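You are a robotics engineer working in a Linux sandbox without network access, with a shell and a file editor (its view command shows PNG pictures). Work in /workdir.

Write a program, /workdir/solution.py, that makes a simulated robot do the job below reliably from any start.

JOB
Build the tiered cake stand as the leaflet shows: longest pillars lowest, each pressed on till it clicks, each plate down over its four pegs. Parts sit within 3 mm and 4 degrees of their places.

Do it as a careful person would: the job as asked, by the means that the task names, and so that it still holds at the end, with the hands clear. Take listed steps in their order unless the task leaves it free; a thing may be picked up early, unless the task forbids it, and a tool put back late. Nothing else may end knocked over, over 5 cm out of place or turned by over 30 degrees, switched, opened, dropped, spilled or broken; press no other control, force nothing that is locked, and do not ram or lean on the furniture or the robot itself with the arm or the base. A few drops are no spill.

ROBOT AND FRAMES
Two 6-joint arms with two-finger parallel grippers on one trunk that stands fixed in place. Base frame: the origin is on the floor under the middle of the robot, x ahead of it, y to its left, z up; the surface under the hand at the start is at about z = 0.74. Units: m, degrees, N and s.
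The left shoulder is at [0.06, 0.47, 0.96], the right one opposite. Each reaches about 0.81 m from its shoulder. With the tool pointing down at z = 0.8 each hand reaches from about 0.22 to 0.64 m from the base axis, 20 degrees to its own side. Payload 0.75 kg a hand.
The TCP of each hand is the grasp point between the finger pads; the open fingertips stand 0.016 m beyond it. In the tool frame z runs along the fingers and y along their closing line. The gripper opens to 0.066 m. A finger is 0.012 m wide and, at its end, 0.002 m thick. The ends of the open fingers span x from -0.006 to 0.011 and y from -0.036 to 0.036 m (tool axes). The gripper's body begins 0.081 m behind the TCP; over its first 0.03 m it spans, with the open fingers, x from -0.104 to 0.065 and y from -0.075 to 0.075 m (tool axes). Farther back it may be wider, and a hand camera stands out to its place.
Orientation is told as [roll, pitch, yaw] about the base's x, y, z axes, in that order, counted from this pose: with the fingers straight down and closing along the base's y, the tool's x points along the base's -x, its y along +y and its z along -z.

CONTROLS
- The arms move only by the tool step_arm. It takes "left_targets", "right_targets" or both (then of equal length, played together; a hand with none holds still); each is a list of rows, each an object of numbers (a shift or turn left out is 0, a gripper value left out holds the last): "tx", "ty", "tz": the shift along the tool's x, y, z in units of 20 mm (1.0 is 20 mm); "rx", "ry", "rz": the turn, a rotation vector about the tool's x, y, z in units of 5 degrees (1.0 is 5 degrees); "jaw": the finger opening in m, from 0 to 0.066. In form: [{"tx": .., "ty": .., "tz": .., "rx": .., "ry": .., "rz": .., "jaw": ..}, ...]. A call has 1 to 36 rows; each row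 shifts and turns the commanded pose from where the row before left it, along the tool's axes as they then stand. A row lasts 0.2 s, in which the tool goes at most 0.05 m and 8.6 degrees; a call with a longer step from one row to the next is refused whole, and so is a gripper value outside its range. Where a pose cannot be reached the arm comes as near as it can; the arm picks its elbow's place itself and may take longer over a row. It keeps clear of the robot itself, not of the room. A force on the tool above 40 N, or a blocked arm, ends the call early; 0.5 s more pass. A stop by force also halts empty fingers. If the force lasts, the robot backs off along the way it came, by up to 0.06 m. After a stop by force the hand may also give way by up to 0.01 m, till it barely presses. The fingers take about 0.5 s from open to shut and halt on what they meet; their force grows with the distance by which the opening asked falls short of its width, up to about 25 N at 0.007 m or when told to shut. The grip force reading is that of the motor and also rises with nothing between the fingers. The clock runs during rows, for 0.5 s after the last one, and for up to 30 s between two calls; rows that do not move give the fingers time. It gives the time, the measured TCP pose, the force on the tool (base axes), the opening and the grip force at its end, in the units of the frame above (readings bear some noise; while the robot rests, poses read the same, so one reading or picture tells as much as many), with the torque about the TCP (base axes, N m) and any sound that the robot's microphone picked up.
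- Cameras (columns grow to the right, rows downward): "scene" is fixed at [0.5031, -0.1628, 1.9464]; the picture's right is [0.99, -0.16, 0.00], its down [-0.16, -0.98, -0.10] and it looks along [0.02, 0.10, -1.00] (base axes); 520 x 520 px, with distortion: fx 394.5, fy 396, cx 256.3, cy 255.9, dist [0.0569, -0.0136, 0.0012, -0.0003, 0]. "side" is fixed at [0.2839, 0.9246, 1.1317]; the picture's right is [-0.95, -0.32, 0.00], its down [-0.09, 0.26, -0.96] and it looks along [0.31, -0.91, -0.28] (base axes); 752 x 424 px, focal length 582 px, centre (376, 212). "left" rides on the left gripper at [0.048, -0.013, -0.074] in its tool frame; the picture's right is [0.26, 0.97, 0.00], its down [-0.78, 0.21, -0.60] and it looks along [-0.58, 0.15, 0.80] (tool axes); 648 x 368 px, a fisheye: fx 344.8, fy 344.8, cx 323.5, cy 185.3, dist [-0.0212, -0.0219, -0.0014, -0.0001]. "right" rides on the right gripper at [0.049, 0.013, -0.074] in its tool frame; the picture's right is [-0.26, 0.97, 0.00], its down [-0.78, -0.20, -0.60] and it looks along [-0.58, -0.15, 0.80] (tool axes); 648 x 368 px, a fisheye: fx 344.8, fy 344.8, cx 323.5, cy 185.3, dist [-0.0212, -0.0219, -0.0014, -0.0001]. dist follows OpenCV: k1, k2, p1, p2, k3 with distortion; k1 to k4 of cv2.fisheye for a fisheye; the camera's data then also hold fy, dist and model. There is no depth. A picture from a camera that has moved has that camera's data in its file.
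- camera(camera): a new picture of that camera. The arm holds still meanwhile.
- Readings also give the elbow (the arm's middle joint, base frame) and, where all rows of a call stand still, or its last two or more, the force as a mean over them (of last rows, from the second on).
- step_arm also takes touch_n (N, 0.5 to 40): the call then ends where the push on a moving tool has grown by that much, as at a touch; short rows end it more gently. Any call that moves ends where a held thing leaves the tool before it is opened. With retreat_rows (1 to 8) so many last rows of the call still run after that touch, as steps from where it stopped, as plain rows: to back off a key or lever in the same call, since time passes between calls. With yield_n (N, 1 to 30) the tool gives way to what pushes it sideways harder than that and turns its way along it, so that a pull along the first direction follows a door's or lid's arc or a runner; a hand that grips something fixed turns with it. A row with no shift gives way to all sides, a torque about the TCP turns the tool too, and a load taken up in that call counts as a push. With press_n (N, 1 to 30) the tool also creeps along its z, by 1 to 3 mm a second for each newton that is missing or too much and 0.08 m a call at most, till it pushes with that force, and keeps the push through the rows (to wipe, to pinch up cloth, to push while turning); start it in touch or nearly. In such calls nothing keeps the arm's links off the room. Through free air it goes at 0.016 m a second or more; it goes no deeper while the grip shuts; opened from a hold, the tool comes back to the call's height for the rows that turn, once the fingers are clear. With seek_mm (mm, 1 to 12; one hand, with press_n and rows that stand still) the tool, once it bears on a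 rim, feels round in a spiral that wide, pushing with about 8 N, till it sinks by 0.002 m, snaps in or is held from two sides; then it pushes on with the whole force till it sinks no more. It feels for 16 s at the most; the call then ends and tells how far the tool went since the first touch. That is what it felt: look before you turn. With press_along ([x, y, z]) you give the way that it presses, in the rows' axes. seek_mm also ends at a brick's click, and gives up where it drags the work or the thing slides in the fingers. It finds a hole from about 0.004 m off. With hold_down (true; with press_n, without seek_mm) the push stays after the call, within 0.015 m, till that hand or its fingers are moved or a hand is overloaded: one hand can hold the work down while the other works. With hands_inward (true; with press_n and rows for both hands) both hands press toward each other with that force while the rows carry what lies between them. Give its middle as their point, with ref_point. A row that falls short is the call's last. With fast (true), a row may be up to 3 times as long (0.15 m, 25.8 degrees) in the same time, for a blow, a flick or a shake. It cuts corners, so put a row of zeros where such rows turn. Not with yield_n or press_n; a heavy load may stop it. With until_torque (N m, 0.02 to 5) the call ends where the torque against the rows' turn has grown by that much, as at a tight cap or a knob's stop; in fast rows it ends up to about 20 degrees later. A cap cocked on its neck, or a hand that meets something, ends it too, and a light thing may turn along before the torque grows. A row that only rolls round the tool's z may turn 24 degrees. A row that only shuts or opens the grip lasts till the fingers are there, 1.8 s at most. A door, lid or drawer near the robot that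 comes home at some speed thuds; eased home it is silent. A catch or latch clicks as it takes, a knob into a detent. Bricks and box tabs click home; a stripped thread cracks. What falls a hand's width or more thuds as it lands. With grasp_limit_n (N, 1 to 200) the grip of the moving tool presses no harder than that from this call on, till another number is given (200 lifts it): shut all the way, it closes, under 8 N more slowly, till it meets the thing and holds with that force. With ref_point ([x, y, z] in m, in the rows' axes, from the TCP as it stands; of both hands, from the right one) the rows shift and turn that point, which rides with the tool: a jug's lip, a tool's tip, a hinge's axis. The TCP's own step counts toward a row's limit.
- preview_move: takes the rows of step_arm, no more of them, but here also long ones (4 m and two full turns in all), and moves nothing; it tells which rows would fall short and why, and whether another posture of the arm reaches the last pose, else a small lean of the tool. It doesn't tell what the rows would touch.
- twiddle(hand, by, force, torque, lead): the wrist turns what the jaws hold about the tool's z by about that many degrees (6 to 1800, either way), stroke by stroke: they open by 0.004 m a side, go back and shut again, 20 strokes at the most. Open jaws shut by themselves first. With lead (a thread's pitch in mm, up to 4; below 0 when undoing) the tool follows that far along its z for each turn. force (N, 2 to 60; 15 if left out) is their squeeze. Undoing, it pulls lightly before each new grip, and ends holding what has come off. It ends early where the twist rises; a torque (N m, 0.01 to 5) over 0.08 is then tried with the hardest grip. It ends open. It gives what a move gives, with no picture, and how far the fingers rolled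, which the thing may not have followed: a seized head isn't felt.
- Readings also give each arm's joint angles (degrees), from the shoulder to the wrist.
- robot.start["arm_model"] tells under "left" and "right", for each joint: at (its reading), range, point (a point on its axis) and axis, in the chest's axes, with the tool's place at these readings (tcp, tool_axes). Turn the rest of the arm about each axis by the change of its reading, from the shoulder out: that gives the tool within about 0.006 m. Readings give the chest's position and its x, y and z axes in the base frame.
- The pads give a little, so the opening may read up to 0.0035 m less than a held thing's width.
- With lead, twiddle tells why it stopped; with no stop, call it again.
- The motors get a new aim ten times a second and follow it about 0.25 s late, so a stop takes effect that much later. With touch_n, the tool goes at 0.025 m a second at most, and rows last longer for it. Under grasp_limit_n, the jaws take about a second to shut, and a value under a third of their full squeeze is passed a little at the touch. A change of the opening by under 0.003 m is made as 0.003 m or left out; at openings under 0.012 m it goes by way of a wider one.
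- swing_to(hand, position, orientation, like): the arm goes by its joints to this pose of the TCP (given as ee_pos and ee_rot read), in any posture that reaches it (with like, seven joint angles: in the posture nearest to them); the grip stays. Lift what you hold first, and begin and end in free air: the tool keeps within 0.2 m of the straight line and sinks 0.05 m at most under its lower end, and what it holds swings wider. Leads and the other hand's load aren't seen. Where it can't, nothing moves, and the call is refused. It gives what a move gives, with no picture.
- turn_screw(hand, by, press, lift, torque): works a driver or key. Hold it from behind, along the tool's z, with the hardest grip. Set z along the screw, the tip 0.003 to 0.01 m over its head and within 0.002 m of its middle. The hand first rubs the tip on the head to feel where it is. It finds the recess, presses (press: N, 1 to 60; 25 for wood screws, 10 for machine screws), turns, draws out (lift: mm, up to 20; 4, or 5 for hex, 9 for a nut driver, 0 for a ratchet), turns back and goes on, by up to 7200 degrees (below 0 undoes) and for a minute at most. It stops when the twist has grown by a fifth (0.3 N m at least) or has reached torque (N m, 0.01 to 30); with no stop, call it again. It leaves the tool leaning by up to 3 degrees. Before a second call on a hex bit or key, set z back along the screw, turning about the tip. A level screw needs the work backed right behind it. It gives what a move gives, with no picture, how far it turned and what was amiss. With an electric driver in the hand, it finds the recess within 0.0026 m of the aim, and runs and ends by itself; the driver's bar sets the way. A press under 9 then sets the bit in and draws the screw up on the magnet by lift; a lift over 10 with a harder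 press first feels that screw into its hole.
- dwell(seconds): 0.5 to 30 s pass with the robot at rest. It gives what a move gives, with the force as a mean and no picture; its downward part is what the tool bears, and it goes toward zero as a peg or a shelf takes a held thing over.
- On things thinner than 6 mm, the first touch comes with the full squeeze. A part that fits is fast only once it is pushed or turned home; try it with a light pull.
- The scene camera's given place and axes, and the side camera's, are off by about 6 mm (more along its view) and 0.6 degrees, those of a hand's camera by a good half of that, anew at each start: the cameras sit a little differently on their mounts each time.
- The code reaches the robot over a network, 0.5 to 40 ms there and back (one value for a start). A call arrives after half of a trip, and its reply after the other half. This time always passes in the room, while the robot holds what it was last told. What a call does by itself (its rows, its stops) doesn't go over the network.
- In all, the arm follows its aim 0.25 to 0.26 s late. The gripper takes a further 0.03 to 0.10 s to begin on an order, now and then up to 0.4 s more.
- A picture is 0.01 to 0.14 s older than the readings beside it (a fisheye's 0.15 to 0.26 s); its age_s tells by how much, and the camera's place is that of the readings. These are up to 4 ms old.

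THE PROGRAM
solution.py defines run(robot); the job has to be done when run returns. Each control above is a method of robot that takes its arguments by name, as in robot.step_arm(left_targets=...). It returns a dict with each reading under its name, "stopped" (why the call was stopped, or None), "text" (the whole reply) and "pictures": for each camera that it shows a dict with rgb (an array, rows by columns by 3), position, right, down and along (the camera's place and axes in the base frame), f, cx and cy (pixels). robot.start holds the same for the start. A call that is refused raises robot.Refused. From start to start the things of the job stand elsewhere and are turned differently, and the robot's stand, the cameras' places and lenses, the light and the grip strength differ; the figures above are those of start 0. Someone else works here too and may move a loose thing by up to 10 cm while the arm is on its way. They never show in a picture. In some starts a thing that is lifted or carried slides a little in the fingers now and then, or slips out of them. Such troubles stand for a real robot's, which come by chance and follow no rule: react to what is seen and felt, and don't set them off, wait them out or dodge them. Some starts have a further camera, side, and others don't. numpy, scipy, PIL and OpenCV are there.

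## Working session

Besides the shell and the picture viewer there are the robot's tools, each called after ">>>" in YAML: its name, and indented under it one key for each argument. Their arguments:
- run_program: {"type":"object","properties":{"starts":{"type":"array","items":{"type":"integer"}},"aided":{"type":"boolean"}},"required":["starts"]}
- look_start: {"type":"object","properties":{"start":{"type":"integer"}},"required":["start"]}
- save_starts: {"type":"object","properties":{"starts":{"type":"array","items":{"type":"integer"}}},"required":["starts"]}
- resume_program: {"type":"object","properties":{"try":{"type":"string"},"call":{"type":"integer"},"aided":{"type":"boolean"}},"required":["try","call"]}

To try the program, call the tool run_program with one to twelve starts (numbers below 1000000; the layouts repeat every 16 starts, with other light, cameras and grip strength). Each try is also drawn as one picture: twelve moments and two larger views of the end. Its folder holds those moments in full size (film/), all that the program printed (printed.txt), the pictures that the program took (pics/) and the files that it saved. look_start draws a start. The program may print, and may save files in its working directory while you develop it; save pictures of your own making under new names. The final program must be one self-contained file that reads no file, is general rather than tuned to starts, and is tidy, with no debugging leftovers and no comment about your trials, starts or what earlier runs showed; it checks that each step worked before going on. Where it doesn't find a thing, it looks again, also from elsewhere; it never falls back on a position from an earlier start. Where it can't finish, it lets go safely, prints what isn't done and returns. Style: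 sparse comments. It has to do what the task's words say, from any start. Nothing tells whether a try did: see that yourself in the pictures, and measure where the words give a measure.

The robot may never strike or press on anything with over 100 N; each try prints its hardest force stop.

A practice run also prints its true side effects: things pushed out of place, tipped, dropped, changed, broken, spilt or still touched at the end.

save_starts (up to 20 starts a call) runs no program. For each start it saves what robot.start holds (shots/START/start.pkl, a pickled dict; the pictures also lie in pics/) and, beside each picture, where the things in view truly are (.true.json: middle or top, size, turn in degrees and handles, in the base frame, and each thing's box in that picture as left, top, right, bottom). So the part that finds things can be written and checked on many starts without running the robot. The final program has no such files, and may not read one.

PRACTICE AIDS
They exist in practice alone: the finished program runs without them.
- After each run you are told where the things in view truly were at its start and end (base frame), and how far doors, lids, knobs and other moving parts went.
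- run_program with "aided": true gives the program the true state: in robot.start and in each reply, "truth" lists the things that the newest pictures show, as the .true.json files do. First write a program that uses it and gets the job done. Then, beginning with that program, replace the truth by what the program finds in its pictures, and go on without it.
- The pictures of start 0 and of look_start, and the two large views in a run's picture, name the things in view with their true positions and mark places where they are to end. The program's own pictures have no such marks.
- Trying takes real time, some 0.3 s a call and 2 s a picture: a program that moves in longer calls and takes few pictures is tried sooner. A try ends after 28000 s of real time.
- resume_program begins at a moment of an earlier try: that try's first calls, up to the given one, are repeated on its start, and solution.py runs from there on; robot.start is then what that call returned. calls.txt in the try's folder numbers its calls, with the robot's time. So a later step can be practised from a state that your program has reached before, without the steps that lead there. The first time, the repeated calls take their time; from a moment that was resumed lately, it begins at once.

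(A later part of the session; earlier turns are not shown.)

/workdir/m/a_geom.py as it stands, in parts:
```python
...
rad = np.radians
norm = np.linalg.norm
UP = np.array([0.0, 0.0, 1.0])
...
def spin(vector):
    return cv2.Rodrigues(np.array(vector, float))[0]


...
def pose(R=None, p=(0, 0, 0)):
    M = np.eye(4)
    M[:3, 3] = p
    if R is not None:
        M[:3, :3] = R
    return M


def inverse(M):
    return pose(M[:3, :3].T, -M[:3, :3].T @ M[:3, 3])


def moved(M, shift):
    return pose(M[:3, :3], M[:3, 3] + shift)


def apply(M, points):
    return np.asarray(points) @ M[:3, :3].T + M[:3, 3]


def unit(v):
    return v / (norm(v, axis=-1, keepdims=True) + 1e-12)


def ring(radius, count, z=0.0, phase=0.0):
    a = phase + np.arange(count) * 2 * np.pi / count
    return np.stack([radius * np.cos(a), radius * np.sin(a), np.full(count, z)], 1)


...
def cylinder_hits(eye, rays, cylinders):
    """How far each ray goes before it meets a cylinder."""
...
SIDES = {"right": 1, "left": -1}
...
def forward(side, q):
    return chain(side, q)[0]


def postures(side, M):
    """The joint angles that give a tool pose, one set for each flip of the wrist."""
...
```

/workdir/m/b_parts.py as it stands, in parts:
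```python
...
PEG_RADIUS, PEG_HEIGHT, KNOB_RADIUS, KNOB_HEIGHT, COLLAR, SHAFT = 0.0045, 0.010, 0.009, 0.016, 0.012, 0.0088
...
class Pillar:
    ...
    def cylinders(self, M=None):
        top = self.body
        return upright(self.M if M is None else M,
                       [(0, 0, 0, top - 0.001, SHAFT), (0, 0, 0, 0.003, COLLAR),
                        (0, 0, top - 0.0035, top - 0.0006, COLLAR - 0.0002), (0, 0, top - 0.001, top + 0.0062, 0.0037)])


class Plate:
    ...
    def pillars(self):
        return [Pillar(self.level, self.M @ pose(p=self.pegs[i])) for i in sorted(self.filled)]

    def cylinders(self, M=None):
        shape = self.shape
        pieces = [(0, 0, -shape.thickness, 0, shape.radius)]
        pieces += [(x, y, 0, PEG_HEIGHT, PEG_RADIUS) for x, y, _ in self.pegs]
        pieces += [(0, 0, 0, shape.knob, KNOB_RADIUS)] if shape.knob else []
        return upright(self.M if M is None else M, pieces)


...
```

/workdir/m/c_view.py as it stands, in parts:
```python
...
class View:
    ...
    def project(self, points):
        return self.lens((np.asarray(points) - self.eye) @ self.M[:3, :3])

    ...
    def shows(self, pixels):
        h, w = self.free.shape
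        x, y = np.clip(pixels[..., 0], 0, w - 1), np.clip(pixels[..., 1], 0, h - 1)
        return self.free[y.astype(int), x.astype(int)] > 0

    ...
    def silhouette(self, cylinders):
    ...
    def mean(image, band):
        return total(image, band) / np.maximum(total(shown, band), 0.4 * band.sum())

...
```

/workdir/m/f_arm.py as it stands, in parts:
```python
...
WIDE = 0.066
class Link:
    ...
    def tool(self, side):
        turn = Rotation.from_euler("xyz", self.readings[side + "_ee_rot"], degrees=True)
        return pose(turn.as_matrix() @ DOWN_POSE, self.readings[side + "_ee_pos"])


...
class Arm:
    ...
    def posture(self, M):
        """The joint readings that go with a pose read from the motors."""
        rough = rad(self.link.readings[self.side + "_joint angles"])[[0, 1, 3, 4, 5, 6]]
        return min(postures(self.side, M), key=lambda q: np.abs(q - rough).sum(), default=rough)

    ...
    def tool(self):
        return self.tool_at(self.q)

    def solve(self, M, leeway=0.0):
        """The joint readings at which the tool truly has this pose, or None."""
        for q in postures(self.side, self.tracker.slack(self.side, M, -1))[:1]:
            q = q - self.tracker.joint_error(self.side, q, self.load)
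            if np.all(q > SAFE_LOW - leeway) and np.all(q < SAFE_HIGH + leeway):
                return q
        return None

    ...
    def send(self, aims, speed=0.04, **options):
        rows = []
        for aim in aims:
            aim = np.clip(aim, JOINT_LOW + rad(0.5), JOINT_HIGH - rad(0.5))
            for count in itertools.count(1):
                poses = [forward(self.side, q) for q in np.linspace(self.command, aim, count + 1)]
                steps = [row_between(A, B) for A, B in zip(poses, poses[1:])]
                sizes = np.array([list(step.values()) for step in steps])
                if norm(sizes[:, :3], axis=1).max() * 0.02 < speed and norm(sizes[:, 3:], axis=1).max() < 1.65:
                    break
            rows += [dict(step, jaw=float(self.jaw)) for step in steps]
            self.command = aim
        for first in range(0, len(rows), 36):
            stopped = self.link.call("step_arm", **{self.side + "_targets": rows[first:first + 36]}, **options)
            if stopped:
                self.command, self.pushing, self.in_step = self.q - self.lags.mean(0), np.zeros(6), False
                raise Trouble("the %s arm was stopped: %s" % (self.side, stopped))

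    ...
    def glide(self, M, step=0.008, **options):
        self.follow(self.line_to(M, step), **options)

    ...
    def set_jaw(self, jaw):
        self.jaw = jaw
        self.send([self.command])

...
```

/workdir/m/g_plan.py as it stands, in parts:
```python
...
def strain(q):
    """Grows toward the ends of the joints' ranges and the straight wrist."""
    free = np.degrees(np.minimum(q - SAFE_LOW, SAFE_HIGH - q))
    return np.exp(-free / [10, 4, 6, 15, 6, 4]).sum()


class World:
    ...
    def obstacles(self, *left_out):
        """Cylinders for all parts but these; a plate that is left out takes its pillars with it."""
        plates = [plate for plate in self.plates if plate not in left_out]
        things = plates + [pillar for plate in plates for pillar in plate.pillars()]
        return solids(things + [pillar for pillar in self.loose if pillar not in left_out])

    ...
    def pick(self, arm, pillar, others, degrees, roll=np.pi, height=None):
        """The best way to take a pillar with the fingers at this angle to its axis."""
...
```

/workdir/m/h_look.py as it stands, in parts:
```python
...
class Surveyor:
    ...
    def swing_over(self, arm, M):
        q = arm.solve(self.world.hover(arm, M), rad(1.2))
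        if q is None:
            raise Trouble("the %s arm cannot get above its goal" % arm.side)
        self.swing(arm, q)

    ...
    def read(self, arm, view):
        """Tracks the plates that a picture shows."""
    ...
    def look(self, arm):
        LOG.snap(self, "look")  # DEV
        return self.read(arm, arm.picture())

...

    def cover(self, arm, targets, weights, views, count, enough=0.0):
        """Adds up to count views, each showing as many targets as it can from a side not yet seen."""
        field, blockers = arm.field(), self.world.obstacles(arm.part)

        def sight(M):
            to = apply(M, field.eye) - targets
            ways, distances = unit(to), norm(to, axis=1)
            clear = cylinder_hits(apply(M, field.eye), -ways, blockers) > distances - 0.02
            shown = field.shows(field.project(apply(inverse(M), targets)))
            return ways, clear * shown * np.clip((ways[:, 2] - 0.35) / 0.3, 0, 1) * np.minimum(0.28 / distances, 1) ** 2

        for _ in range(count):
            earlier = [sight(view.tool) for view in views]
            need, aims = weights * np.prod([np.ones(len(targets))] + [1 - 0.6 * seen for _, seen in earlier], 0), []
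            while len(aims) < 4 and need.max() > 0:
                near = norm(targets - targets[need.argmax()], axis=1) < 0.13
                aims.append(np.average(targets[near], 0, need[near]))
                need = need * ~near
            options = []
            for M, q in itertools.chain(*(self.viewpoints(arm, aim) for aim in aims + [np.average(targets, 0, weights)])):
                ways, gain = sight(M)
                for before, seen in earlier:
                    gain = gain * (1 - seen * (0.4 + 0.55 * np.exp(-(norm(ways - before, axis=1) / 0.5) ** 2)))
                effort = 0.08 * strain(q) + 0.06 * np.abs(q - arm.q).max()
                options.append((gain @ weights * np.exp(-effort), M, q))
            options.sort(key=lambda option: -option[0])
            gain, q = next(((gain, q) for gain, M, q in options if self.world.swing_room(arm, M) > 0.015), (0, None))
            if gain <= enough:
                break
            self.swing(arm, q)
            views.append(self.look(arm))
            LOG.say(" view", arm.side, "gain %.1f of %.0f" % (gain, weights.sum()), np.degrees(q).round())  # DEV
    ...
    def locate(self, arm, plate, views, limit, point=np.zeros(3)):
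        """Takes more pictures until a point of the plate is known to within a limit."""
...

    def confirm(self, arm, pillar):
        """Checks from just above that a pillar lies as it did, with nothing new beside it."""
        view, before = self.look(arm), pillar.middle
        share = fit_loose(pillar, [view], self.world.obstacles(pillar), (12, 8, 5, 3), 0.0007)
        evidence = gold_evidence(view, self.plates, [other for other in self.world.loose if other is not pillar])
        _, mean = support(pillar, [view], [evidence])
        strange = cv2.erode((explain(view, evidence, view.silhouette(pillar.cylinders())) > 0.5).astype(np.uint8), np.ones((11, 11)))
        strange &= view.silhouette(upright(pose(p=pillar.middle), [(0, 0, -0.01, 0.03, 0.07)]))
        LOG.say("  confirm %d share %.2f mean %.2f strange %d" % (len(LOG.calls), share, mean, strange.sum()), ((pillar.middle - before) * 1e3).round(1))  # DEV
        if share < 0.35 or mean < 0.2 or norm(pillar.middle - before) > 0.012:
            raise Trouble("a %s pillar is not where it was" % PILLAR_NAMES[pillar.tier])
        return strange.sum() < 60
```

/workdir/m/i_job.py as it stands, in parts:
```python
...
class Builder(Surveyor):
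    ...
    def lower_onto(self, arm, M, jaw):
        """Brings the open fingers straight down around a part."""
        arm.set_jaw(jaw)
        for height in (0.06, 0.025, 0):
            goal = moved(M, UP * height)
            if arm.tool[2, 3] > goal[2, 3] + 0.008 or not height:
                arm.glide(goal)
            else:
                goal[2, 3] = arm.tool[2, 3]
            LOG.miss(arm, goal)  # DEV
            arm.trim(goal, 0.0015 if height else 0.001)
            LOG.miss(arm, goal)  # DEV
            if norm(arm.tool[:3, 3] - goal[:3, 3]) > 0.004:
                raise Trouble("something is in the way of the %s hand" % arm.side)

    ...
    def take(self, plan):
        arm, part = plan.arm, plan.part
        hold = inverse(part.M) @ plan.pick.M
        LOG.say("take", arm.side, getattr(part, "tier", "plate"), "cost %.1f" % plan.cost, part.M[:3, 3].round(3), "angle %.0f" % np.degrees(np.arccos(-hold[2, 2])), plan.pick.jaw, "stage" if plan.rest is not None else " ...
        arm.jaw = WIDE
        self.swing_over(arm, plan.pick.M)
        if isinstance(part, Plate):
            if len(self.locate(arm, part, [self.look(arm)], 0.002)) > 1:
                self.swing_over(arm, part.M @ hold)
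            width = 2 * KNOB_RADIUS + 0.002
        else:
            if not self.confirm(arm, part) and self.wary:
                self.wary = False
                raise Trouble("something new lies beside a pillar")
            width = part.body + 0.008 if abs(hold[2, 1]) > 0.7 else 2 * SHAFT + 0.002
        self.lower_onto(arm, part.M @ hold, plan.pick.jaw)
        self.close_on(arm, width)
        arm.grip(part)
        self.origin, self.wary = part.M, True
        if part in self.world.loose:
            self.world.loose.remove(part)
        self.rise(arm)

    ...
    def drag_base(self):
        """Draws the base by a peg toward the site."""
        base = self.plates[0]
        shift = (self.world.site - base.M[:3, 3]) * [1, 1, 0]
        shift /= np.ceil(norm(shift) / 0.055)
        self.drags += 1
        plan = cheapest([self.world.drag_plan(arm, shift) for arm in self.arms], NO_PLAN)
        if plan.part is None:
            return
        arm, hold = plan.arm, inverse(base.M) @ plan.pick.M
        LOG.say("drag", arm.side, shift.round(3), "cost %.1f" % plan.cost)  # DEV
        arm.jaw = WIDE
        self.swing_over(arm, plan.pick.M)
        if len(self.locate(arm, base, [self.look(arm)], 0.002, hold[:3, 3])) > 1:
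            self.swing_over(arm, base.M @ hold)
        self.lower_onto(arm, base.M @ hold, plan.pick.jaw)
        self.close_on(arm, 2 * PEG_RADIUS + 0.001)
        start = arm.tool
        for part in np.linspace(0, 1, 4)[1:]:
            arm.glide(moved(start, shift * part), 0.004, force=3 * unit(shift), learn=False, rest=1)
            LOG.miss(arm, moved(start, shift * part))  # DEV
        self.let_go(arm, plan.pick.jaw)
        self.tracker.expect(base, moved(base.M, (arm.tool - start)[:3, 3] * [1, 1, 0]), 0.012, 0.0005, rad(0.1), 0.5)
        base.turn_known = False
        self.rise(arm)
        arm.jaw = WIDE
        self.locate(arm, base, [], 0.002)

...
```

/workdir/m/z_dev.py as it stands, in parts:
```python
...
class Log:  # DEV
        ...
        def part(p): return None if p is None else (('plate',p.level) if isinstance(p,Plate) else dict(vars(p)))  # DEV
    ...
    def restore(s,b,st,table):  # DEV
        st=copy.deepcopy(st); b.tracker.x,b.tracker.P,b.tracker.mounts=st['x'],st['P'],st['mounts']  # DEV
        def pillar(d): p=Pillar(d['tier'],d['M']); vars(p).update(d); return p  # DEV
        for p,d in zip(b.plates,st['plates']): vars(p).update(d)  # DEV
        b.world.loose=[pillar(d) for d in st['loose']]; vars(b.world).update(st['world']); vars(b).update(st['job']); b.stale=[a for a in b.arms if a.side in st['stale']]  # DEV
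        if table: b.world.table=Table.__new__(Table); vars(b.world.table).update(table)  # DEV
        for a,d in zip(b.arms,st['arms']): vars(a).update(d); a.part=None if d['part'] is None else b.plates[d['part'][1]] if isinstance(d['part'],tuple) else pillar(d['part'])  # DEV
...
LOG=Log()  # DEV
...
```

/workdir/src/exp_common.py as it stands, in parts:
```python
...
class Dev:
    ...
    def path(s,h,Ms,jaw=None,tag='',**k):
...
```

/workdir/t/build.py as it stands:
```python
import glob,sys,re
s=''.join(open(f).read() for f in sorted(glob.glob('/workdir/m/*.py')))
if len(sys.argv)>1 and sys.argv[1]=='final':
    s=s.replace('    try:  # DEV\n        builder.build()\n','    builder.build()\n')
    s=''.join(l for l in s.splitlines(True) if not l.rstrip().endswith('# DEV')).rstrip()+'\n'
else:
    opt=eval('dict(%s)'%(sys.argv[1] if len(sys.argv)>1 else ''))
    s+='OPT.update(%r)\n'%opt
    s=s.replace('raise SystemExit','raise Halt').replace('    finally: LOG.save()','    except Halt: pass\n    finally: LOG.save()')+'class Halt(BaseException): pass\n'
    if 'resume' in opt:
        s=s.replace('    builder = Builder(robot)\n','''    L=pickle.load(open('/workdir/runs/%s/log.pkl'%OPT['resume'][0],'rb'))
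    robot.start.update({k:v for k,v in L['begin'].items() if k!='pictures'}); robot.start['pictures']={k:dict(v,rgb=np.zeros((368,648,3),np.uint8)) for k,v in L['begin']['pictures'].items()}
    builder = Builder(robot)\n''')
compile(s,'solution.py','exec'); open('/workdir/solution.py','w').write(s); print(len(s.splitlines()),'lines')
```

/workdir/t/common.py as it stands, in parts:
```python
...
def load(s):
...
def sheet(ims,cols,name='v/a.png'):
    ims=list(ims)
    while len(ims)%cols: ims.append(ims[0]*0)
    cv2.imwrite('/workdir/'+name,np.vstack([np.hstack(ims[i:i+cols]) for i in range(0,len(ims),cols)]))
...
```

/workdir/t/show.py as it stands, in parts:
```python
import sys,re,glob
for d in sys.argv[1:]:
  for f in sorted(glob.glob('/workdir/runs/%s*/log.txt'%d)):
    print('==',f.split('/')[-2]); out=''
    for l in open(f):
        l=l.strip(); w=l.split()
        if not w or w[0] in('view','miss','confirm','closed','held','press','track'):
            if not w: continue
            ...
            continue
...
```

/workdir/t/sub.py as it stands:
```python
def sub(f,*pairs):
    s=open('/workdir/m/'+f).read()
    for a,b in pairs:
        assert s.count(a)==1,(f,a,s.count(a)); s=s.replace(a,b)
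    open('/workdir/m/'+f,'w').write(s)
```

```bash
cd /workdir; cat > t/dbg.py <<'E'
exec(open('/workdir/t/common.py').read())
class FakeRobot:
    class Refused(Exception): pass
def pic(run,L,n):
    """picture returned by call n (1-based)"""
    c=L['calls'][n-1]; k=list(c['r']['pictures'])[0]; d=run
    while not os.path.exists('/workdir/runs/%s/pics/%03d_%s.png'%(d,n,k)): raise FileNotFoundError(n)
    return dict(c['r']['pictures'][k],rgb=cv2.imread('/workdir/runs/%s/pics/%03d_%s.png'%(d,n,k))[...,::-1].copy())
def openrun(run):
    run=glob.glob('/workdir/runs/%s*'%run)[0].split('/')[-1]; return run,pickle.load(open('/workdir/runs/%s/log.pkl'%run,'rb'))
def state(run,L,n,kind=None):
    """builder as of the last snapshot at or before n calls"""
    r=FakeRobot(); r.start=dict(L['begin'],pictures={k:dict(v,rgb=np.zeros((368,648,3),np.uint8)) for k,v in L['begin']['pictures'].items()})
    b=Builder(r); st=[t for t in L['snaps'] if t['n']<=n and kind in(None,t['kind'])][-1]; LOG.restore(b,st,L['table'])
    b.link.readings=([L['begin']]+[c['r'] for c in L['calls'][:n] if c['name']!='camera'])[-1]
    return b
def relook(run,L,n):
    b=state(run,L,n-1); p=pic(run,L,n); side=list(L['calls'][n-1]['r']['pictures'])[0]
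    b.link.robot.camera=lambda camera:dict(pictures={camera:p}); arm=[a for a in b.arms if a.side==side][0]
    return b,arm,b.look(arm)
def draw(v,b,extra=()):
    im=v.rgb[...,::-1].copy(); e=cv2.morphologyEx(v.free,cv2.MORPH_GRADIENT,np.ones((2,2)))>0; im[e]=(255,120,0)
    for p in [*b.world.loose,*extra,*(q for pl in b.plates for q in pl.pillars())]:
        im[cv2.morphologyEx(v.silhouette(p.cylinders()),cv2.MORPH_GRADIENT,np.ones((2,2)))>0]=(0,0,255)
    for p in b.plates:
        P=apply(p.M,np.vstack([ring(p.shape.white,60),p.holes,p.pegs+UP*0.01]))
        for a in v.project(P[unit(P-v.eye)@v.M[:3,2]>0.4]): cv2.circle(im,tuple(np.clip(a,-99,999).round().astype(int).tolist()),1,(0,200,0),-1)
    return im
def truth(L,n,name=''):
    return [(t['name'],t['centre'],t.get('tilt'),t.get('yaw')) for t in L['calls'][n-1]['r'].get('truth',[]) if name in t['name']]
E
cat > t/look.py <<'E'
exec(open('/workdir/t/dbg.py').read())
run,L=openrun(sys.argv[1]); ims=[]
for n in map(int,sys.argv[2:]):
    b,arm,v=relook(run,L,n); im=draw(v,b); cv2.putText(im,str(n),(5,360),0,0.7,(0,255,255),2); ims.append(im)
sheet(ims,min(3,len(ims)) if len(ims)!=4 else 2); print('\n'.join(LOG.lines))
E
ls runs/014_start25/pics | tail -3; python3 t/look.py 014 252 263 152 155 133 136 2>&1 | tail; grep camera runs/014_start25/calls.txt | awk '{printf $1" "}'
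```

```text
310_right.png
312_right.json
312_right.png
Traceback (most recent call last):
  File "/workdir/t/look.py", line 4, in <module>
    b,arm,v=relook(run,L,n); im=draw(v,b); cv2.putText(im,str(n),(5,360),0,0.7,(0,255,255),2); ims.append(im)
            ~~~~~~^^^^^^^^^
  File "<string>", line 18, in relook
  File "<string>", line 7, in pic
FileNotFoundError: 252
5 7 9 11 13 15 17 20 22 24 26 28 30 33 45 47 50 64 73 75 85 97 100 104 115 123 125 136 138 152 155 168 170 180 182 185 196 209 211 224 236 238 252 255 257 259 261 263 266 268 270 272 274 
```

```bash
cd /workdir; ls runs/014_start25/pics/*.png | wc -l; grep -c camera runs/014_start25/calls.txt; python3 - <<'E'
s=open('/workdir/t/dbg.py').read()
a=s.index("    c=L['calls'][n-1]"); b=s.index('def openrun')
s=s[:a]+'''    c=L['calls'][n-1]; k=list(c['r']['pictures'])[0]
    files=sorted(glob.glob('/workdir/runs/%s/pics/*.png'%run),key=lambda f:int(f.split('/')[-1].split('_')[0]))
    f=files[-1-sum(x['name']=='camera' for x in L['calls'][n:])]; assert f.endswith(k+'.png'),f
    return dict(c['r']['pictures'][k],rgb=cv2.imread(f)[...,::-1].copy())
'''+s[b:]
open('/workdir/t/dbg.py','w').write(s)
E
python3 t/look.py 014 252 263 123 125 136 168 2>&1 | tail
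```

```text
57
53
  track 3 True (0, (32), 32, (0), 0, (1.3)) doubt 0.4 slack [-0.1 -0.  -0.3]
  track 4 True (0, (25), 26, (0), 0, (1.8)) doubt 0.3 slack [-0.1  0.1 -0.3]
  track 5 True (0, (35), 35, (0), 0, (10.6)) doubt 0.2 slack [ 0.  -0.1 -0.8]
  track 6 True (1, (78), 78, (6), 6, (0.3)) doubt 0.4 slack [0. 0. 0.]
  track 6 True (2, (96), 96, (7), 8, (1.7)) doubt 0.6 slack [-0.   0.1  0.1]
```

View /workdir/v/a.png

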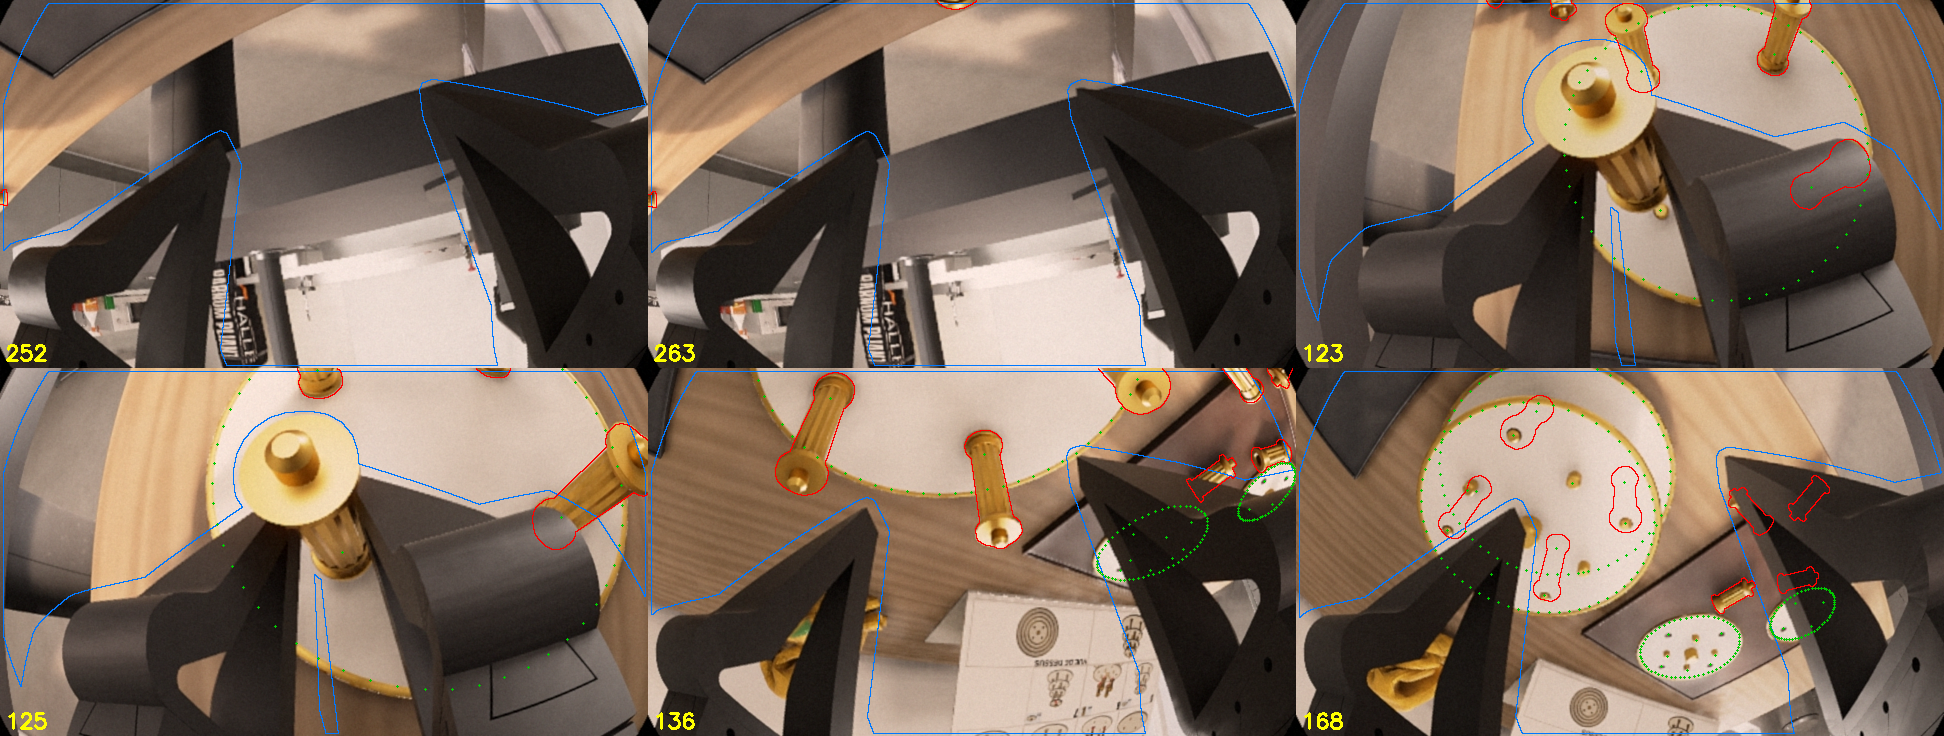

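```bash
cd /workdir; python3 - <<'E'
exec(open('/workdir/t/sub.py').read())
sub('h_look.py',
('''    def cover(self, arm, targets, weights, views, count, enough=0.0):
        """Adds up to count views, each showing as many targets as it can from a side not yet seen."""
        field, blockers = arm.field(), self.world.obstacles(arm.part)

        def sight(M):
            to = apply(M, field.eye) - targets
            ways, distances = unit(to), norm(to, axis=1)
            clear = cylinder_hits(apply(M, field.eye), -ways, blockers) > distances - 0.02
            shown = field.shows(field.project(apply(inverse(M), targets)))
            return ways, clear * shown * np.clip((ways[:, 2] - 0.35) / 0.3, 0, 1) * np.minimum(0.28 / distances, 1) ** 2

        for _ in range(count):
''','''    def sighting(self, arm, targets):
        """A function of the tool's pose: the ways from the targets to the camera, and how well each shows."""
        field, blockers = arm.field(), self.world.obstacles(arm.part)

        def sight(M):
            to = apply(M, field.eye) - targets
            ways, distances = unit(to), norm(to, axis=1)
            clear = cylinder_hits(apply(M, field.eye), -ways, blockers) > distances - 0.02
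            shown = field.shows(field.project(apply(inverse(M), targets)))
            return ways, clear * shown * np.clip((ways[:, 2] - 0.35) / 0.3, 0, 1) * np.minimum(0.26 / distances, 1) ** 2

        return sight

    def cover(self, arm, targets, weights, views, count, enough=0.0, near=None):
        """Adds up to count views, each showing as many targets as it can from a side not yet seen."""
        sight = self.sighting(arm, targets)
        for _ in range(count):
'''),
("                near = norm(targets - targets[need.argmax()], axis=1) < 0.13\n                aims.append(np.average(targets[near], 0, need[near]))\n                need = need * ~near\n",
 "                group = norm(targets - targets[need.argmax()], axis=1) < 0.13\n                aims.append(np.average(targets[group], 0, need[group]))\n                need = need * ~group\n"),
("effort = 0.08 * strain(q) + 0.06 * np.abs(q - arm.q).max()","effort = 0.08 * strain(q) + (0.06 * np.abs(q - start).max() if near is None else 0.15 * norm(q - near))"),
("            options = []\n","            options, start = [], arm.q\n"),
('''    def confirm(self, arm, pillar):
        """Checks from just above that a pillar lies as it did, with nothing new beside it."""
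        view, before = self.look(arm), pillar.middle
''','''    def confirm(self, arm, pillar, pick):
        """Checks from near the picking pose that a pillar is where it was. Tells if nothing new lies beside it."""
        targets = apply(pillar.M, np.vstack([ring(COLLAR, 4, pillar.body * t) for t in (0, 0.5, 1.1)]))
        hover, before = self.world.hover(arm, pick), pillar.middle
        if pillar.standing and self.sighting(arm, targets)(hover)[1][4:].mean() > 0.45:
            self.swing_over(arm, pick)
            view = self.look(arm)
        else:
            view, = self.cover(arm, targets, np.ones(len(targets)), [], 1, near=arm.solve(hover, rad(4)))
'''))
sub('i_job.py',
('''        arm.jaw = WIDE
        self.swing_over(arm, plan.pick.M)
        if isinstance(part, Plate):
            if len(self.locate(arm, part, [self.look(arm)], 0.002)) > 1:
                self.swing_over(arm, part.M @ hold)
            width = 2 * KNOB_RADIUS + 0.002
        else:
            if not self.confirm(arm, part) and self.wary:
''','''        arm.jaw = WIDE
        if isinstance(part, Plate):
            self.swing_over(arm, plan.pick.M)
            self.locate(arm, part, [self.look(arm)], 0.002)
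            width = 2 * KNOB_RADIUS + 0.002
        else:
            if not self.confirm(arm, part, plan.pick.M) and self.wary:
'''),
('''        arm.set_jaw(jaw)
        for height in (0.06, 0.025, 0):
            goal = moved(M, UP * height)
            if arm.tool[2, 3] > goal[2, 3] + 0.008 or not height:
                arm.glide(goal)
            else:
                goal[2, 3] = arm.tool[2, 3]
''','''        arm.jaw = jaw
        self.swing_over(arm, M)
        for height in (0.06, 0.025, 0):
            goal = moved(M, UP * height)
            if arm.tool[2, 3] > goal[2, 3] + 0.008 or not height:
                arm.glide(goal)
            else:
                goal[2, 3] = arm.tool[2, 3]
'''),
('''        if len(self.locate(arm, base, [self.look(arm)], 0.002, hold[:3, 3])) > 1:
            self.swing_over(arm, base.M @ hold)
''','''        self.locate(arm, base, [self.look(arm)], 0.002, hold[:3, 3])
'''))
E
python3 t/build.py "troubles=3,resume=('014_start25',249)"
```

```text
1996 lines
```

>>> resume_program:
  try: "014_start25"
  call: 249
  aided: true

```text
start 25: the program ran to its end; ended at 905 s after 260 calls; force stops 0; side effects: none; picture: runs/015_start25/film.png
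truly, at the start (base frame, m): cake stand base middle [0.513, -0.032, 0.754], turned -89.0 degrees; large cake plate middle [0.55, -0.341, 0.759], turned -100.0 degrees; medium cake plate middle [0.58, 0.275, 0.759], turned -92.0 degrees; small cake plate middle [0.42, 0.346, 0.77], turned -92.0 degrees; long pillar middle [0.436, -0.23, 0.789], turned -100.0 degrees; long pillar middle [0.426, -0.289, 0.789], turned -100.0 degrees; long pillar middle [0.416, -0.348, 0.789], turned -100.0 degrees; long pillar middle [0.406, -0.408, 0.789], turned -100.0 degrees; medium pillar middle [0.38, -0.221, 0.782], turned -100.0 degrees; medium pillar middle [0.37, -0.28, 0.782], turned -100.0 degrees; medium pillar middle [0.351, -0.358, 0.76], turned -20.0 degrees; medium pillar middle [0.351, -0.398, 0.782], turned -100.0 degrees; short pillar middle [0.394, 0.262, 0.76], turned -122.0 degrees; short pillar middle [0.468, 0.216, 0.76], turned -100.0 degrees; short pillar middle [0.392, 0.13, 0.756], turned -134.0 degrees; short pillar middle [0.335, 0.169, 0.757], turned 133.0 degrees
truly, at the end (base frame, m): cake stand base middle [0.512, -0.032, 0.754], turned -88.0 degrees; large cake plate middle [0.512, -0.032, 0.843], turned -133.0 degrees; medium cake plate middle [0.511, -0.031, 0.908], turned -88.0 degrees; small cake plate middle [0.512, -0.031, 0.97], turned -44.0 degrees; long pillar middle [0.463, -0.085, 0.799], turned -101.0 degrees; long pillar middle [0.46, 0.017, 0.799], turned -136.0 degrees; long pillar middle [0.565, -0.082, 0.799], turned -152.0 degrees; long pillar middle [0.562, 0.02, 0.799], turned -161.0 degrees; medium pillar middle [0.51, 0.022, 0.871], turned 154.0 degrees; medium pillar middle [0.566, -0.031, 0.871], turned -164.0 degrees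; medium pillar middle [0.458, -0.033, 0.871], turned -167.0 degrees; medium pillar middle [0.513, -0.086, 0.871], turned 92.0 degrees; short pillar middle [0.485, -0.007, 0.929], turned 29.0 degrees; short pillar middle [0.486, -0.057, 0.929], turned 81.0 degrees; short pillar middle [0.536, -0.005, 0.929], turned 102.0 degrees; short pillar middle [0.537, -0.056, 0.929], turned 133.0 degrees
```

```bash
cd /workdir; python3 t/show.py 015; tail -5 runs/015_start25/printed.txt
```

```text
== 015_start25

249/428s r1 $0.6 a50 v c0.62[-0.4,-1.8,-0.,] h50.0 h50.0 1.7 0.8!
278/476s lplate $1.4 a40 hang 296 True (2, (32), 32, (3), 3, (0.4)) [-0.5 0.2 -0.4] [-0.5 -0.6 0.2] hang 299 True (2, (32), 32, (3), 3, (0.2)) [ 0.1 -0.1 -0.4] [ 0.5 0.3 -0.1] 5.7! 5.6! hang 311 True (2, (31), 31, (2), 3, (0.3)) [0. 0.2 0.3] [ 0. 0.7 -0.6] -2.6! -2.5! v plate lies [-1.2 0.6 -2.3] [ 0.3 -0.5 -0.1]
324/545s l2 $0.3 a50 v c0.67[0.4,-0.1,0.4] h49.3 v h48.4 0.2 -0.3!
353/609s l2 $1.3 a50 v c0.57[-0.,0.3,0.2] h50.5 v h50.1 1.5 0.6!
384/661s l2 $2.1 a105 STAGE Fo v c0.52[0.6,1.4,0.7]
403/705s l2 $0.7 a50 v c0.67[-2.2,0.8,0.3] h48.7 h49.7 1.8 0.9!
429/750s l2 $2.0 a105 STAGE v c0.50[0.5,1.,0.3]
446/791s l2 $0.3 a50 F3 v c0.69[-3.,-1.8,0.3] h47.8 h50.2 1.8 1.5 0.4!
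473/834s v lplate $0.9 a40 v hang 494 False (3, (46), 51, (0), 2, (0.7)) [0. 0. 0.] [0. 0. 0.] hang 497 True (3, (45), 51, (2), 2, (0.6)) [-0.5 0.4 0.2] [ 0. 0. -0.6] -0.6! -0.7! v plate lies [ 0.8 -0. -2.8] [-0.8 0.1 -0.3]
```

```bash
cd /workdir; sed -n '/STEP 278/,/STEP 324/p' runs/015_start25/log.txt | cut -c1-150; ls runs/015_start25/film
```

```text
STEP 278 clock 475.6 cpu 2
  track 281 True (1, (58), 59, (2), 3, (4.2)) doubt 0.2 slack [-0.1  0.1  0.3]
take left plate cost 1.4 [0.577 0.277 0.755] angle 40 0.044 
  track 283 True (2, (70), 71, (7), 7, (6.0)) doubt 0.2 slack [-0.4 -0.  -0.2]
    miss 285 [4.7 1.3 6.4] 0.4
    miss 290 [-0.3  0.2  0.6] 0.4
    miss 291 [1.1 0.9 2.1] 0.3
    miss 292 [1.1 0.2 1.4] 0.3
    miss 293 [0.2 0.6 0. ] 0.2
    miss 293 [0.2 0.6 0. ] 0.2
  closed 0.0189
  hang 296 True (2, (32), 32, (3), 3, (0.4)) [-0.5  0.2 -0.4] [-0.5 -0.6  0.2]
  hang 299 True (2, (32), 32, (3), 3, (0.2)) [ 0.1 -0.1 -0.4] [ 0.5  0.3 -0.1]
    miss 304 [1.6 2.2 1.7] 0.6
    miss 305 [ 2.9 -0.7  5.8] 0.7
   press h 5.7 snap 0.0186
   press h 5.6 snap 0.0189
  hang 311 True (2, (31), 31, (2), 3, (0.3)) [0.  0.2 0.3] [ 0.   0.7 -0.6]
    miss 316 [-0.8 -1.6 -1.6] 0.3
    miss 317 [-0.7 -0.4 -2.1] 0.4
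   press h -2.6 snap 0.0186
   press h -2.5 snap 0.0189
  track 324 True (2, (80), 80, (7), 7, (1.8)) doubt 0.3 slack [ 0.1 -0.1  0.1]
 view left gain 13.5 of 16 [ 42.  30.  64.  16.  43. 153.]
  plate lies [-1.2  0.6 -2.3] [ 0.3 -0.5 -0.1]
STEP 324 clock 544.7 cpu 3
00_0s.png
01_34s.png
02_88s.png
03_114s.png
04_163s.png
05_208s.png
06_292s.png
07_368s.png
08_511s.png
09_630s.png
10_824s.png
11_905s.png
```

View /workdir/runs/015_start25/film.png

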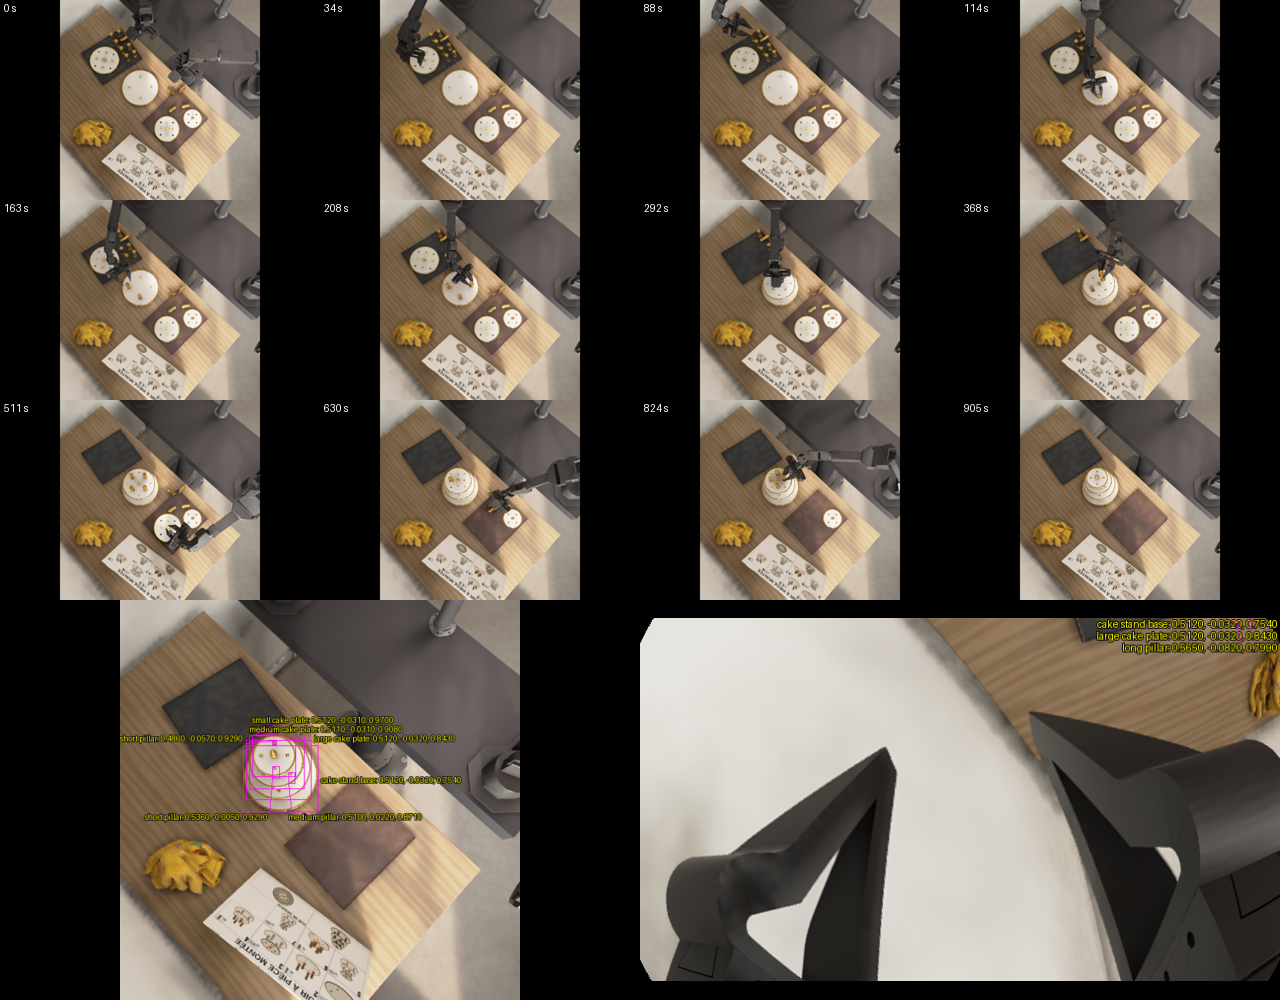

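```bash
cd /workdir; cat > t/lag.py <<'E'
exec(open('/workdir/t/dbg.py').read())
def series(run,L,side):
    out=[]; snaps={t['n']:t for t in L['snaps']}; i=list(SIDES).index(side); C=None
    for n,c in enumerate(L['calls']):
        if n in snaps: C=forward(side,snaps[n]['arms'][i]['command'])
        rows=c['args'].get(side+'_targets')
        if not rows or C is None: continue
        r=c['r']; rough=rad(r[side+'_joint angles'])[[0,1,3,4,5,6]]; near=lambda M:min(postures(side,M),key=lambda q:np.abs(q-rough).sum(),default=rough)
        for w in rows: C=C@pose(spin(rad(5)*np.array([w['rx'],w['ry'],w['rz']])),0.02*np.array([w['tx'],w['ty'],w['tz']]))
        out.append((n+1,len(rows),np.degrees(near(C)),np.degrees(near(rp(r,side))),rows[-1]['jaw']))
    return out
if __name__=='__main__':
    run,L=openrun(sys.argv[1]); S=series(run,L,sys.argv[2]); np.set_printoptions(precision=2,formatter={'float':lambda x:'%6.2f'%x})
    for a,b in zip(S,S[1:]):
        if int(sys.argv[3])<=b[0]<=int(sys.argv[4]): print(b[0],'%2d'%b[1],'dc',b[2]-a[2],'dq',b[3]-a[3],'lag',b[3]-b[2])
E
python3 t/lag.py 015 left 283 317;  python3 t/lag.py 013 right 41 61
```

```text
284  5 dc [ -0.19  -0.53  -0.83  -0.36   0.55   0.29] dq [  0.05  -0.29  -0.82  -0.61   0.98   0.55] lag [ -0.14   1.89   1.34  -0.09  -0.32  -0.53]
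285  7 dc [  0.20   4.87   1.60   2.22  -4.00  -4.15] dq [  0.07   3.42   0.22   1.73  -3.39  -3.34] lag [ -0.27   0.45  -0.04  -0.58   0.29   0.28]
286  3 dc [  0.14   0.09   0.72   0.45  -0.52  -0.72] dq [  0.17   0.29   0.49   0.77  -0.56  -1.01] lag [ -0.24   0.65  -0.27  -0.26   0.25  -0.01]
287  2 dc [  0.00  -1.44   0.66  -0.37  -0.00  -0.00] dq [  0.10   0.06   0.81  -0.12  -0.22  -0.06] lag [ -0.14   2.15  -0.12  -0.01   0.04  -0.07]
288  2 dc [  0.25  -0.22  -0.91  -0.13   0.33   0.34] dq [  0.16  -0.05  -0.47  -0.20   0.35   0.45] lag [ -0.23   2.32   0.32  -0.08   0.06   0.04]
289  2 dc [ -0.25  -0.18   1.01   0.00  -0.41  -0.37] dq [ -0.04  -0.06   0.51   0.03  -0.20  -0.64] lag [ -0.02   2.44  -0.18  -0.05   0.27  -0.22]
290  2 dc [ -0.21  -0.12  -0.72   0.00  -0.00   0.27] dq [ -0.22  -0.36   0.13  -0.01  -0.15   0.03] lag [ -0.03   2.21   0.67  -0.06   0.12  -0.46]
291  7 dc [ -0.00   5.46  -0.07   1.91  -2.70  -3.19] dq [ -0.05   3.87  -0.33   1.31  -2.43  -2.46] lag [ -0.08   0.62   0.41  -0.66   0.40   0.27]
292  2 dc [ -0.04   0.16   0.83   0.37  -0.11  -0.54] dq [ -0.01   0.07   0.19   0.50  -0.22  -0.67] lag [ -0.04   0.52  -0.23  -0.53   0.28   0.15]
293  6 dc [  0.04   3.09  -0.99   1.14  -1.63  -2.23] dq [ -0.03   3.02  -0.19   1.27  -1.81  -2.39] lag [ -0.10   0.46   0.58  -0.40   0.11  -0.01]
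294  1 dc [  0.00   0.00   0.00   0.00   0.00   0.00] dq [ -0.00   0.18  -0.31  -0.10   0.19   0.13] lag [ -0.11   0.64   0.27  -0.50   0.30   0.13]
295 16 dc [  0.00 -13.02  -1.82  -4.97   9.38  11.09] dq [  0.07 -11.45  -1.12  -4.59   8.98  10.64] lag [ -0.04   2.22   0.97  -0.13  -0.09  -0.32]
297 15 dc [ 33.57  14.54 -40.46 -15.55   0.37  49.84] dq [ 34.01  11.68 -38.41 -15.70  -0.50  49.79] lag [  0.41  -0.64   3.01  -0.27  -0.97  -0.36]
298  6 dc [ -0.25   0.46   5.77   1.82  -4.19  -3.01] dq [ -0.50   1.26   3.93   1.62  -3.50  -2.93] lag [  0.16   0.15   1.17  -0.47  -0.28  -0.28]
300  2 dc [  0.00  -2.75   1.29   0.48  -1.52  -0.72] dq [ -0.10  -0.83   1.49   0.85  -1.45  -0.66] lag [  0.05   2.07   1.37  -0.10  -0.22  -0.22]
301  2 dc [ -0.22  -0.07  -1.02  -0.50   0.00   0.00] dq [ -0.02  -0.12  -1.06  -0.51   0.03   0.11] lag [  0.25   2.02   1.32  -0.12  -0.19  -0.12]
302  2 dc [  0.10   1.92   1.14   0.21  -0.04   0.00] dq [ -0.04   0.12   1.74   0.58  -0.77  -0.70] lag [  0.11   0.23   1.93   0.26  -0.92  -0.81]
303  2 dc [  0.14  -1.92  -0.78  -0.30   0.82   0.19] dq [ -0.00  -0.28  -0.36  -0.19   0.88   0.41] lag [ -0.04   1.86   2.35   0.38  -0.85  -0.59]
304  2 dc [  0.14   1.94  -0.53  -0.25  -0.27   0.00] dq [  0.06  -0.05  -0.56  -0.88  -0.07   0.26] lag [ -0.12  -0.13   2.33  -0.26  -0.65  -0.33]
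305  8 dc [  0.09   0.56   2.36   1.01  -2.14  -1.59] dq [ -0.01   0.65   0.81   1.18  -1.78  -1.30] lag [ -0.22  -0.03   0.77  -0.10  -0.30  -0.05]
306  3 dc [  0.00   0.43   0.30  -1.34   0.39   0.00] dq [ -0.01   0.01   0.01   0.01  -0.01  -0.02] lag [ -0.23  -0.46   0.47   1.25  -0.69  -0.07]
307  3 dc [  0.01   0.43   0.31  -1.34   0.38   0.01] dq [  0.22  -0.32   0.37  -1.00  -0.18   0.27] lag [ -0.02  -1.21   0.54   1.59  -1.25   0.19]
308  4 dc [  0.08  -1.91  -1.53   1.26  -0.39   0.63] dq [  0.06   0.10  -0.24  -0.19   0.13   0.12] lag [ -0.03   0.80   1.82   0.14  -0.73  -0.31]
309  4 dc [  0.00  -1.15  -2.07  -0.19   1.61   1.28] dq [  0.02  -0.12  -2.10  -0.59   2.16   1.07] lag [ -0.01   1.83   1.79  -0.25  -0.17  -0.51]
310  3 dc [ -0.12  -0.03   0.62   0.78   0.36   0.00] dq [ -0.02   0.02   0.14   0.83   0.09  -0.08] lag [  0.09   1.88   1.31  -0.20  -0.44  -0.60]
312  2 dc [  0.17  -1.07   2.83  -0.01  -2.22  -0.51] dq [ -0.01  -0.86   2.76   0.03  -1.87  -0.37] lag [ -0.10   2.10   1.24  -0.16  -0.09  -0.46]
313  2 dc [  0.06  -0.20   0.13   0.00  -0.33   0.36] dq [  0.03  -0.14   0.38   0.24  -0.80   0.15] lag [ -0.12   2.16   1.49   0.08  -0.56  -0.67]
314  2 dc [  0.03  -0.08  -0.81   0.07   0.62   0.00] dq [  0.05  -0.01  -0.96  -0.26   0.89   0.47] lag [ -0.11   2.23   1.34  -0.25  -0.29  -0.20]
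315  2 dc [ -0.00  -0.07   0.92   0.00  -0.44  -0.20] dq [ -0.01  -0.15   0.73   0.19  -0.66  -0.32] lag [ -0.11   2.15   1.15  -0.07  -0.51  -0.33]
316  2 dc [ -0.00   2.13   0.00  -0.05   0.11  -0.00] dq [  0.16   0.13   0.25  -0.16  -0.28   0.06] lag [  0.05   0.15   1.40  -0.18  -0.90  -0.26]
317  7 dc [ -0.16   0.33   1.94   0.60  -1.72  -1.52] dq [ -0.14   0.68   1.14   0.60  -0.97  -1.47] lag [  0.07   0.50   0.59  -0.17  -0.15  -0.21]
41  1 dc [ -0.00   0.00   0.00   0.00   0.00  -0.00] dq [ -0.00   0.05   0.09   0.27  -0.05  -0.04] lag [ -0.21   0.70  -0.12  -0.29  -0.01  -0.33]
42  5 dc [  1.50   1.72   1.54   0.61  -3.00  -0.00] dq [  1.64   1.78   1.46   0.74  -2.99   0.02] lag [ -0.06   0.76  -0.19  -0.17  -0.00  -0.31]
43  2 dc [ -0.45  -0.59   0.06  -0.78   0.00  -0.00] dq [ -0.07   0.01  -0.01  -0.56  -0.02   0.25] lag [  0.32   1.36  -0.27   0.05  -0.02  -0.06]
44  7 dc [  0.00   4.79   0.17   0.55  -3.82  -3.14] dq [ -0.11   3.69   0.56   0.19  -4.03  -2.72] lag [  0.20   0.26   0.13  -0.31  -0.23   0.36]
45  6 dc [  0.39   3.85  -1.64   0.11  -2.32  -1.49] dq [ -0.00   3.77  -0.98   0.23  -2.20  -1.62] lag [ -0.19   0.18   0.78  -0.18  -0.11   0.22]
46  2 dc [  0.11   0.13   0.91  -0.42  -0.09   0.00] dq [  0.13   0.27   0.19  -0.18  -0.18  -0.21] lag [ -0.17   0.32   0.07   0.06  -0.19   0.02]
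47  1 dc [  0.00   0.00   0.00   0.00   0.00   0.00] dq [  0.05   0.15  -0.11  -0.10   0.13   0.03] lag [ -0.12   0.47  -0.04  -0.04  -0.06   0.05]
48 15 dc [  0.00 -12.96  -1.43   0.33  11.36   7.00] dq [  0.12 -11.71  -0.79  -0.14  10.95   7.07] lag [  0.00   1.72   0.59  -0.50  -0.47   0.11]
49 19 dc [ 46.29  19.29 -36.61   7.79 -63.34  94.28] dq [ 46.55  18.04 -36.25   8.29 -62.88  94.22] lag [  0.26   0.47   0.95   0.01  -0.01   0.05]
51  7 dc [ -0.38 -12.89  14.26 -24.51  11.63  22.52] dq [ -0.46 -11.34  13.63 -24.61  11.29  22.33] lag [  0.17   2.02   0.32  -0.10  -0.35  -0.14]
53  7 dc [ -0.05  13.15 -15.49  23.16 -11.16 -21.77] dq [ -0.08  11.91 -15.11  23.22 -10.60 -21.51] lag [  0.15   0.77   0.70  -0.04   0.21   0.11]
54 13 dc [  0.13   7.43   2.25  11.08  -7.21 -12.73] dq [  0.05   7.14   2.48  10.45  -7.44 -12.21] lag [  0.07   0.48   0.92  -0.67  -0.01   0.64]
56  2 dc [ -0.12   0.37  -0.04   1.10   0.00  -1.33] dq [ -0.02   0.44  -0.26   1.18  -0.20  -1.44] lag [  0.17   0.55   0.70  -0.59  -0.21   0.52]
57  2 dc [  0.00  -1.40   0.74   0.00   0.32  -0.00] dq [ -0.04   0.05   0.37   0.19   0.24  -0.21] lag [  0.13   2.00   0.33  -0.40  -0.29   0.31]
58  2 dc [  0.08  -0.07  -0.64  -0.28   0.00   0.61] dq [ -0.01  -0.06  -0.46  -0.65   0.47   0.89] lag [  0.04   2.01   0.51  -0.77   0.18   0.59]
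59  2 dc [  0.03  -0.00   0.62   0.47  -0.34  -0.82] dq [  0.02  -0.05   0.05   0.62  -0.09  -0.67] lag [  0.04   1.95  -0.06  -0.62   0.43   0.75]
60  2 dc [ -0.00   1.40   0.22  -0.14  -0.37   0.00] dq [ -0.02   0.05   0.13   0.13  -0.50  -0.44] lag [  0.02   0.60  -0.14  -0.35   0.30   0.31]
61  8 dc [  0.00   1.80  -0.75   2.17  -0.86  -2.54] dq [  0.19   1.44  -0.26   2.09  -1.06  -2.23] lag [  0.20   0.24   0.35  -0.44   0.10   0.61]
```

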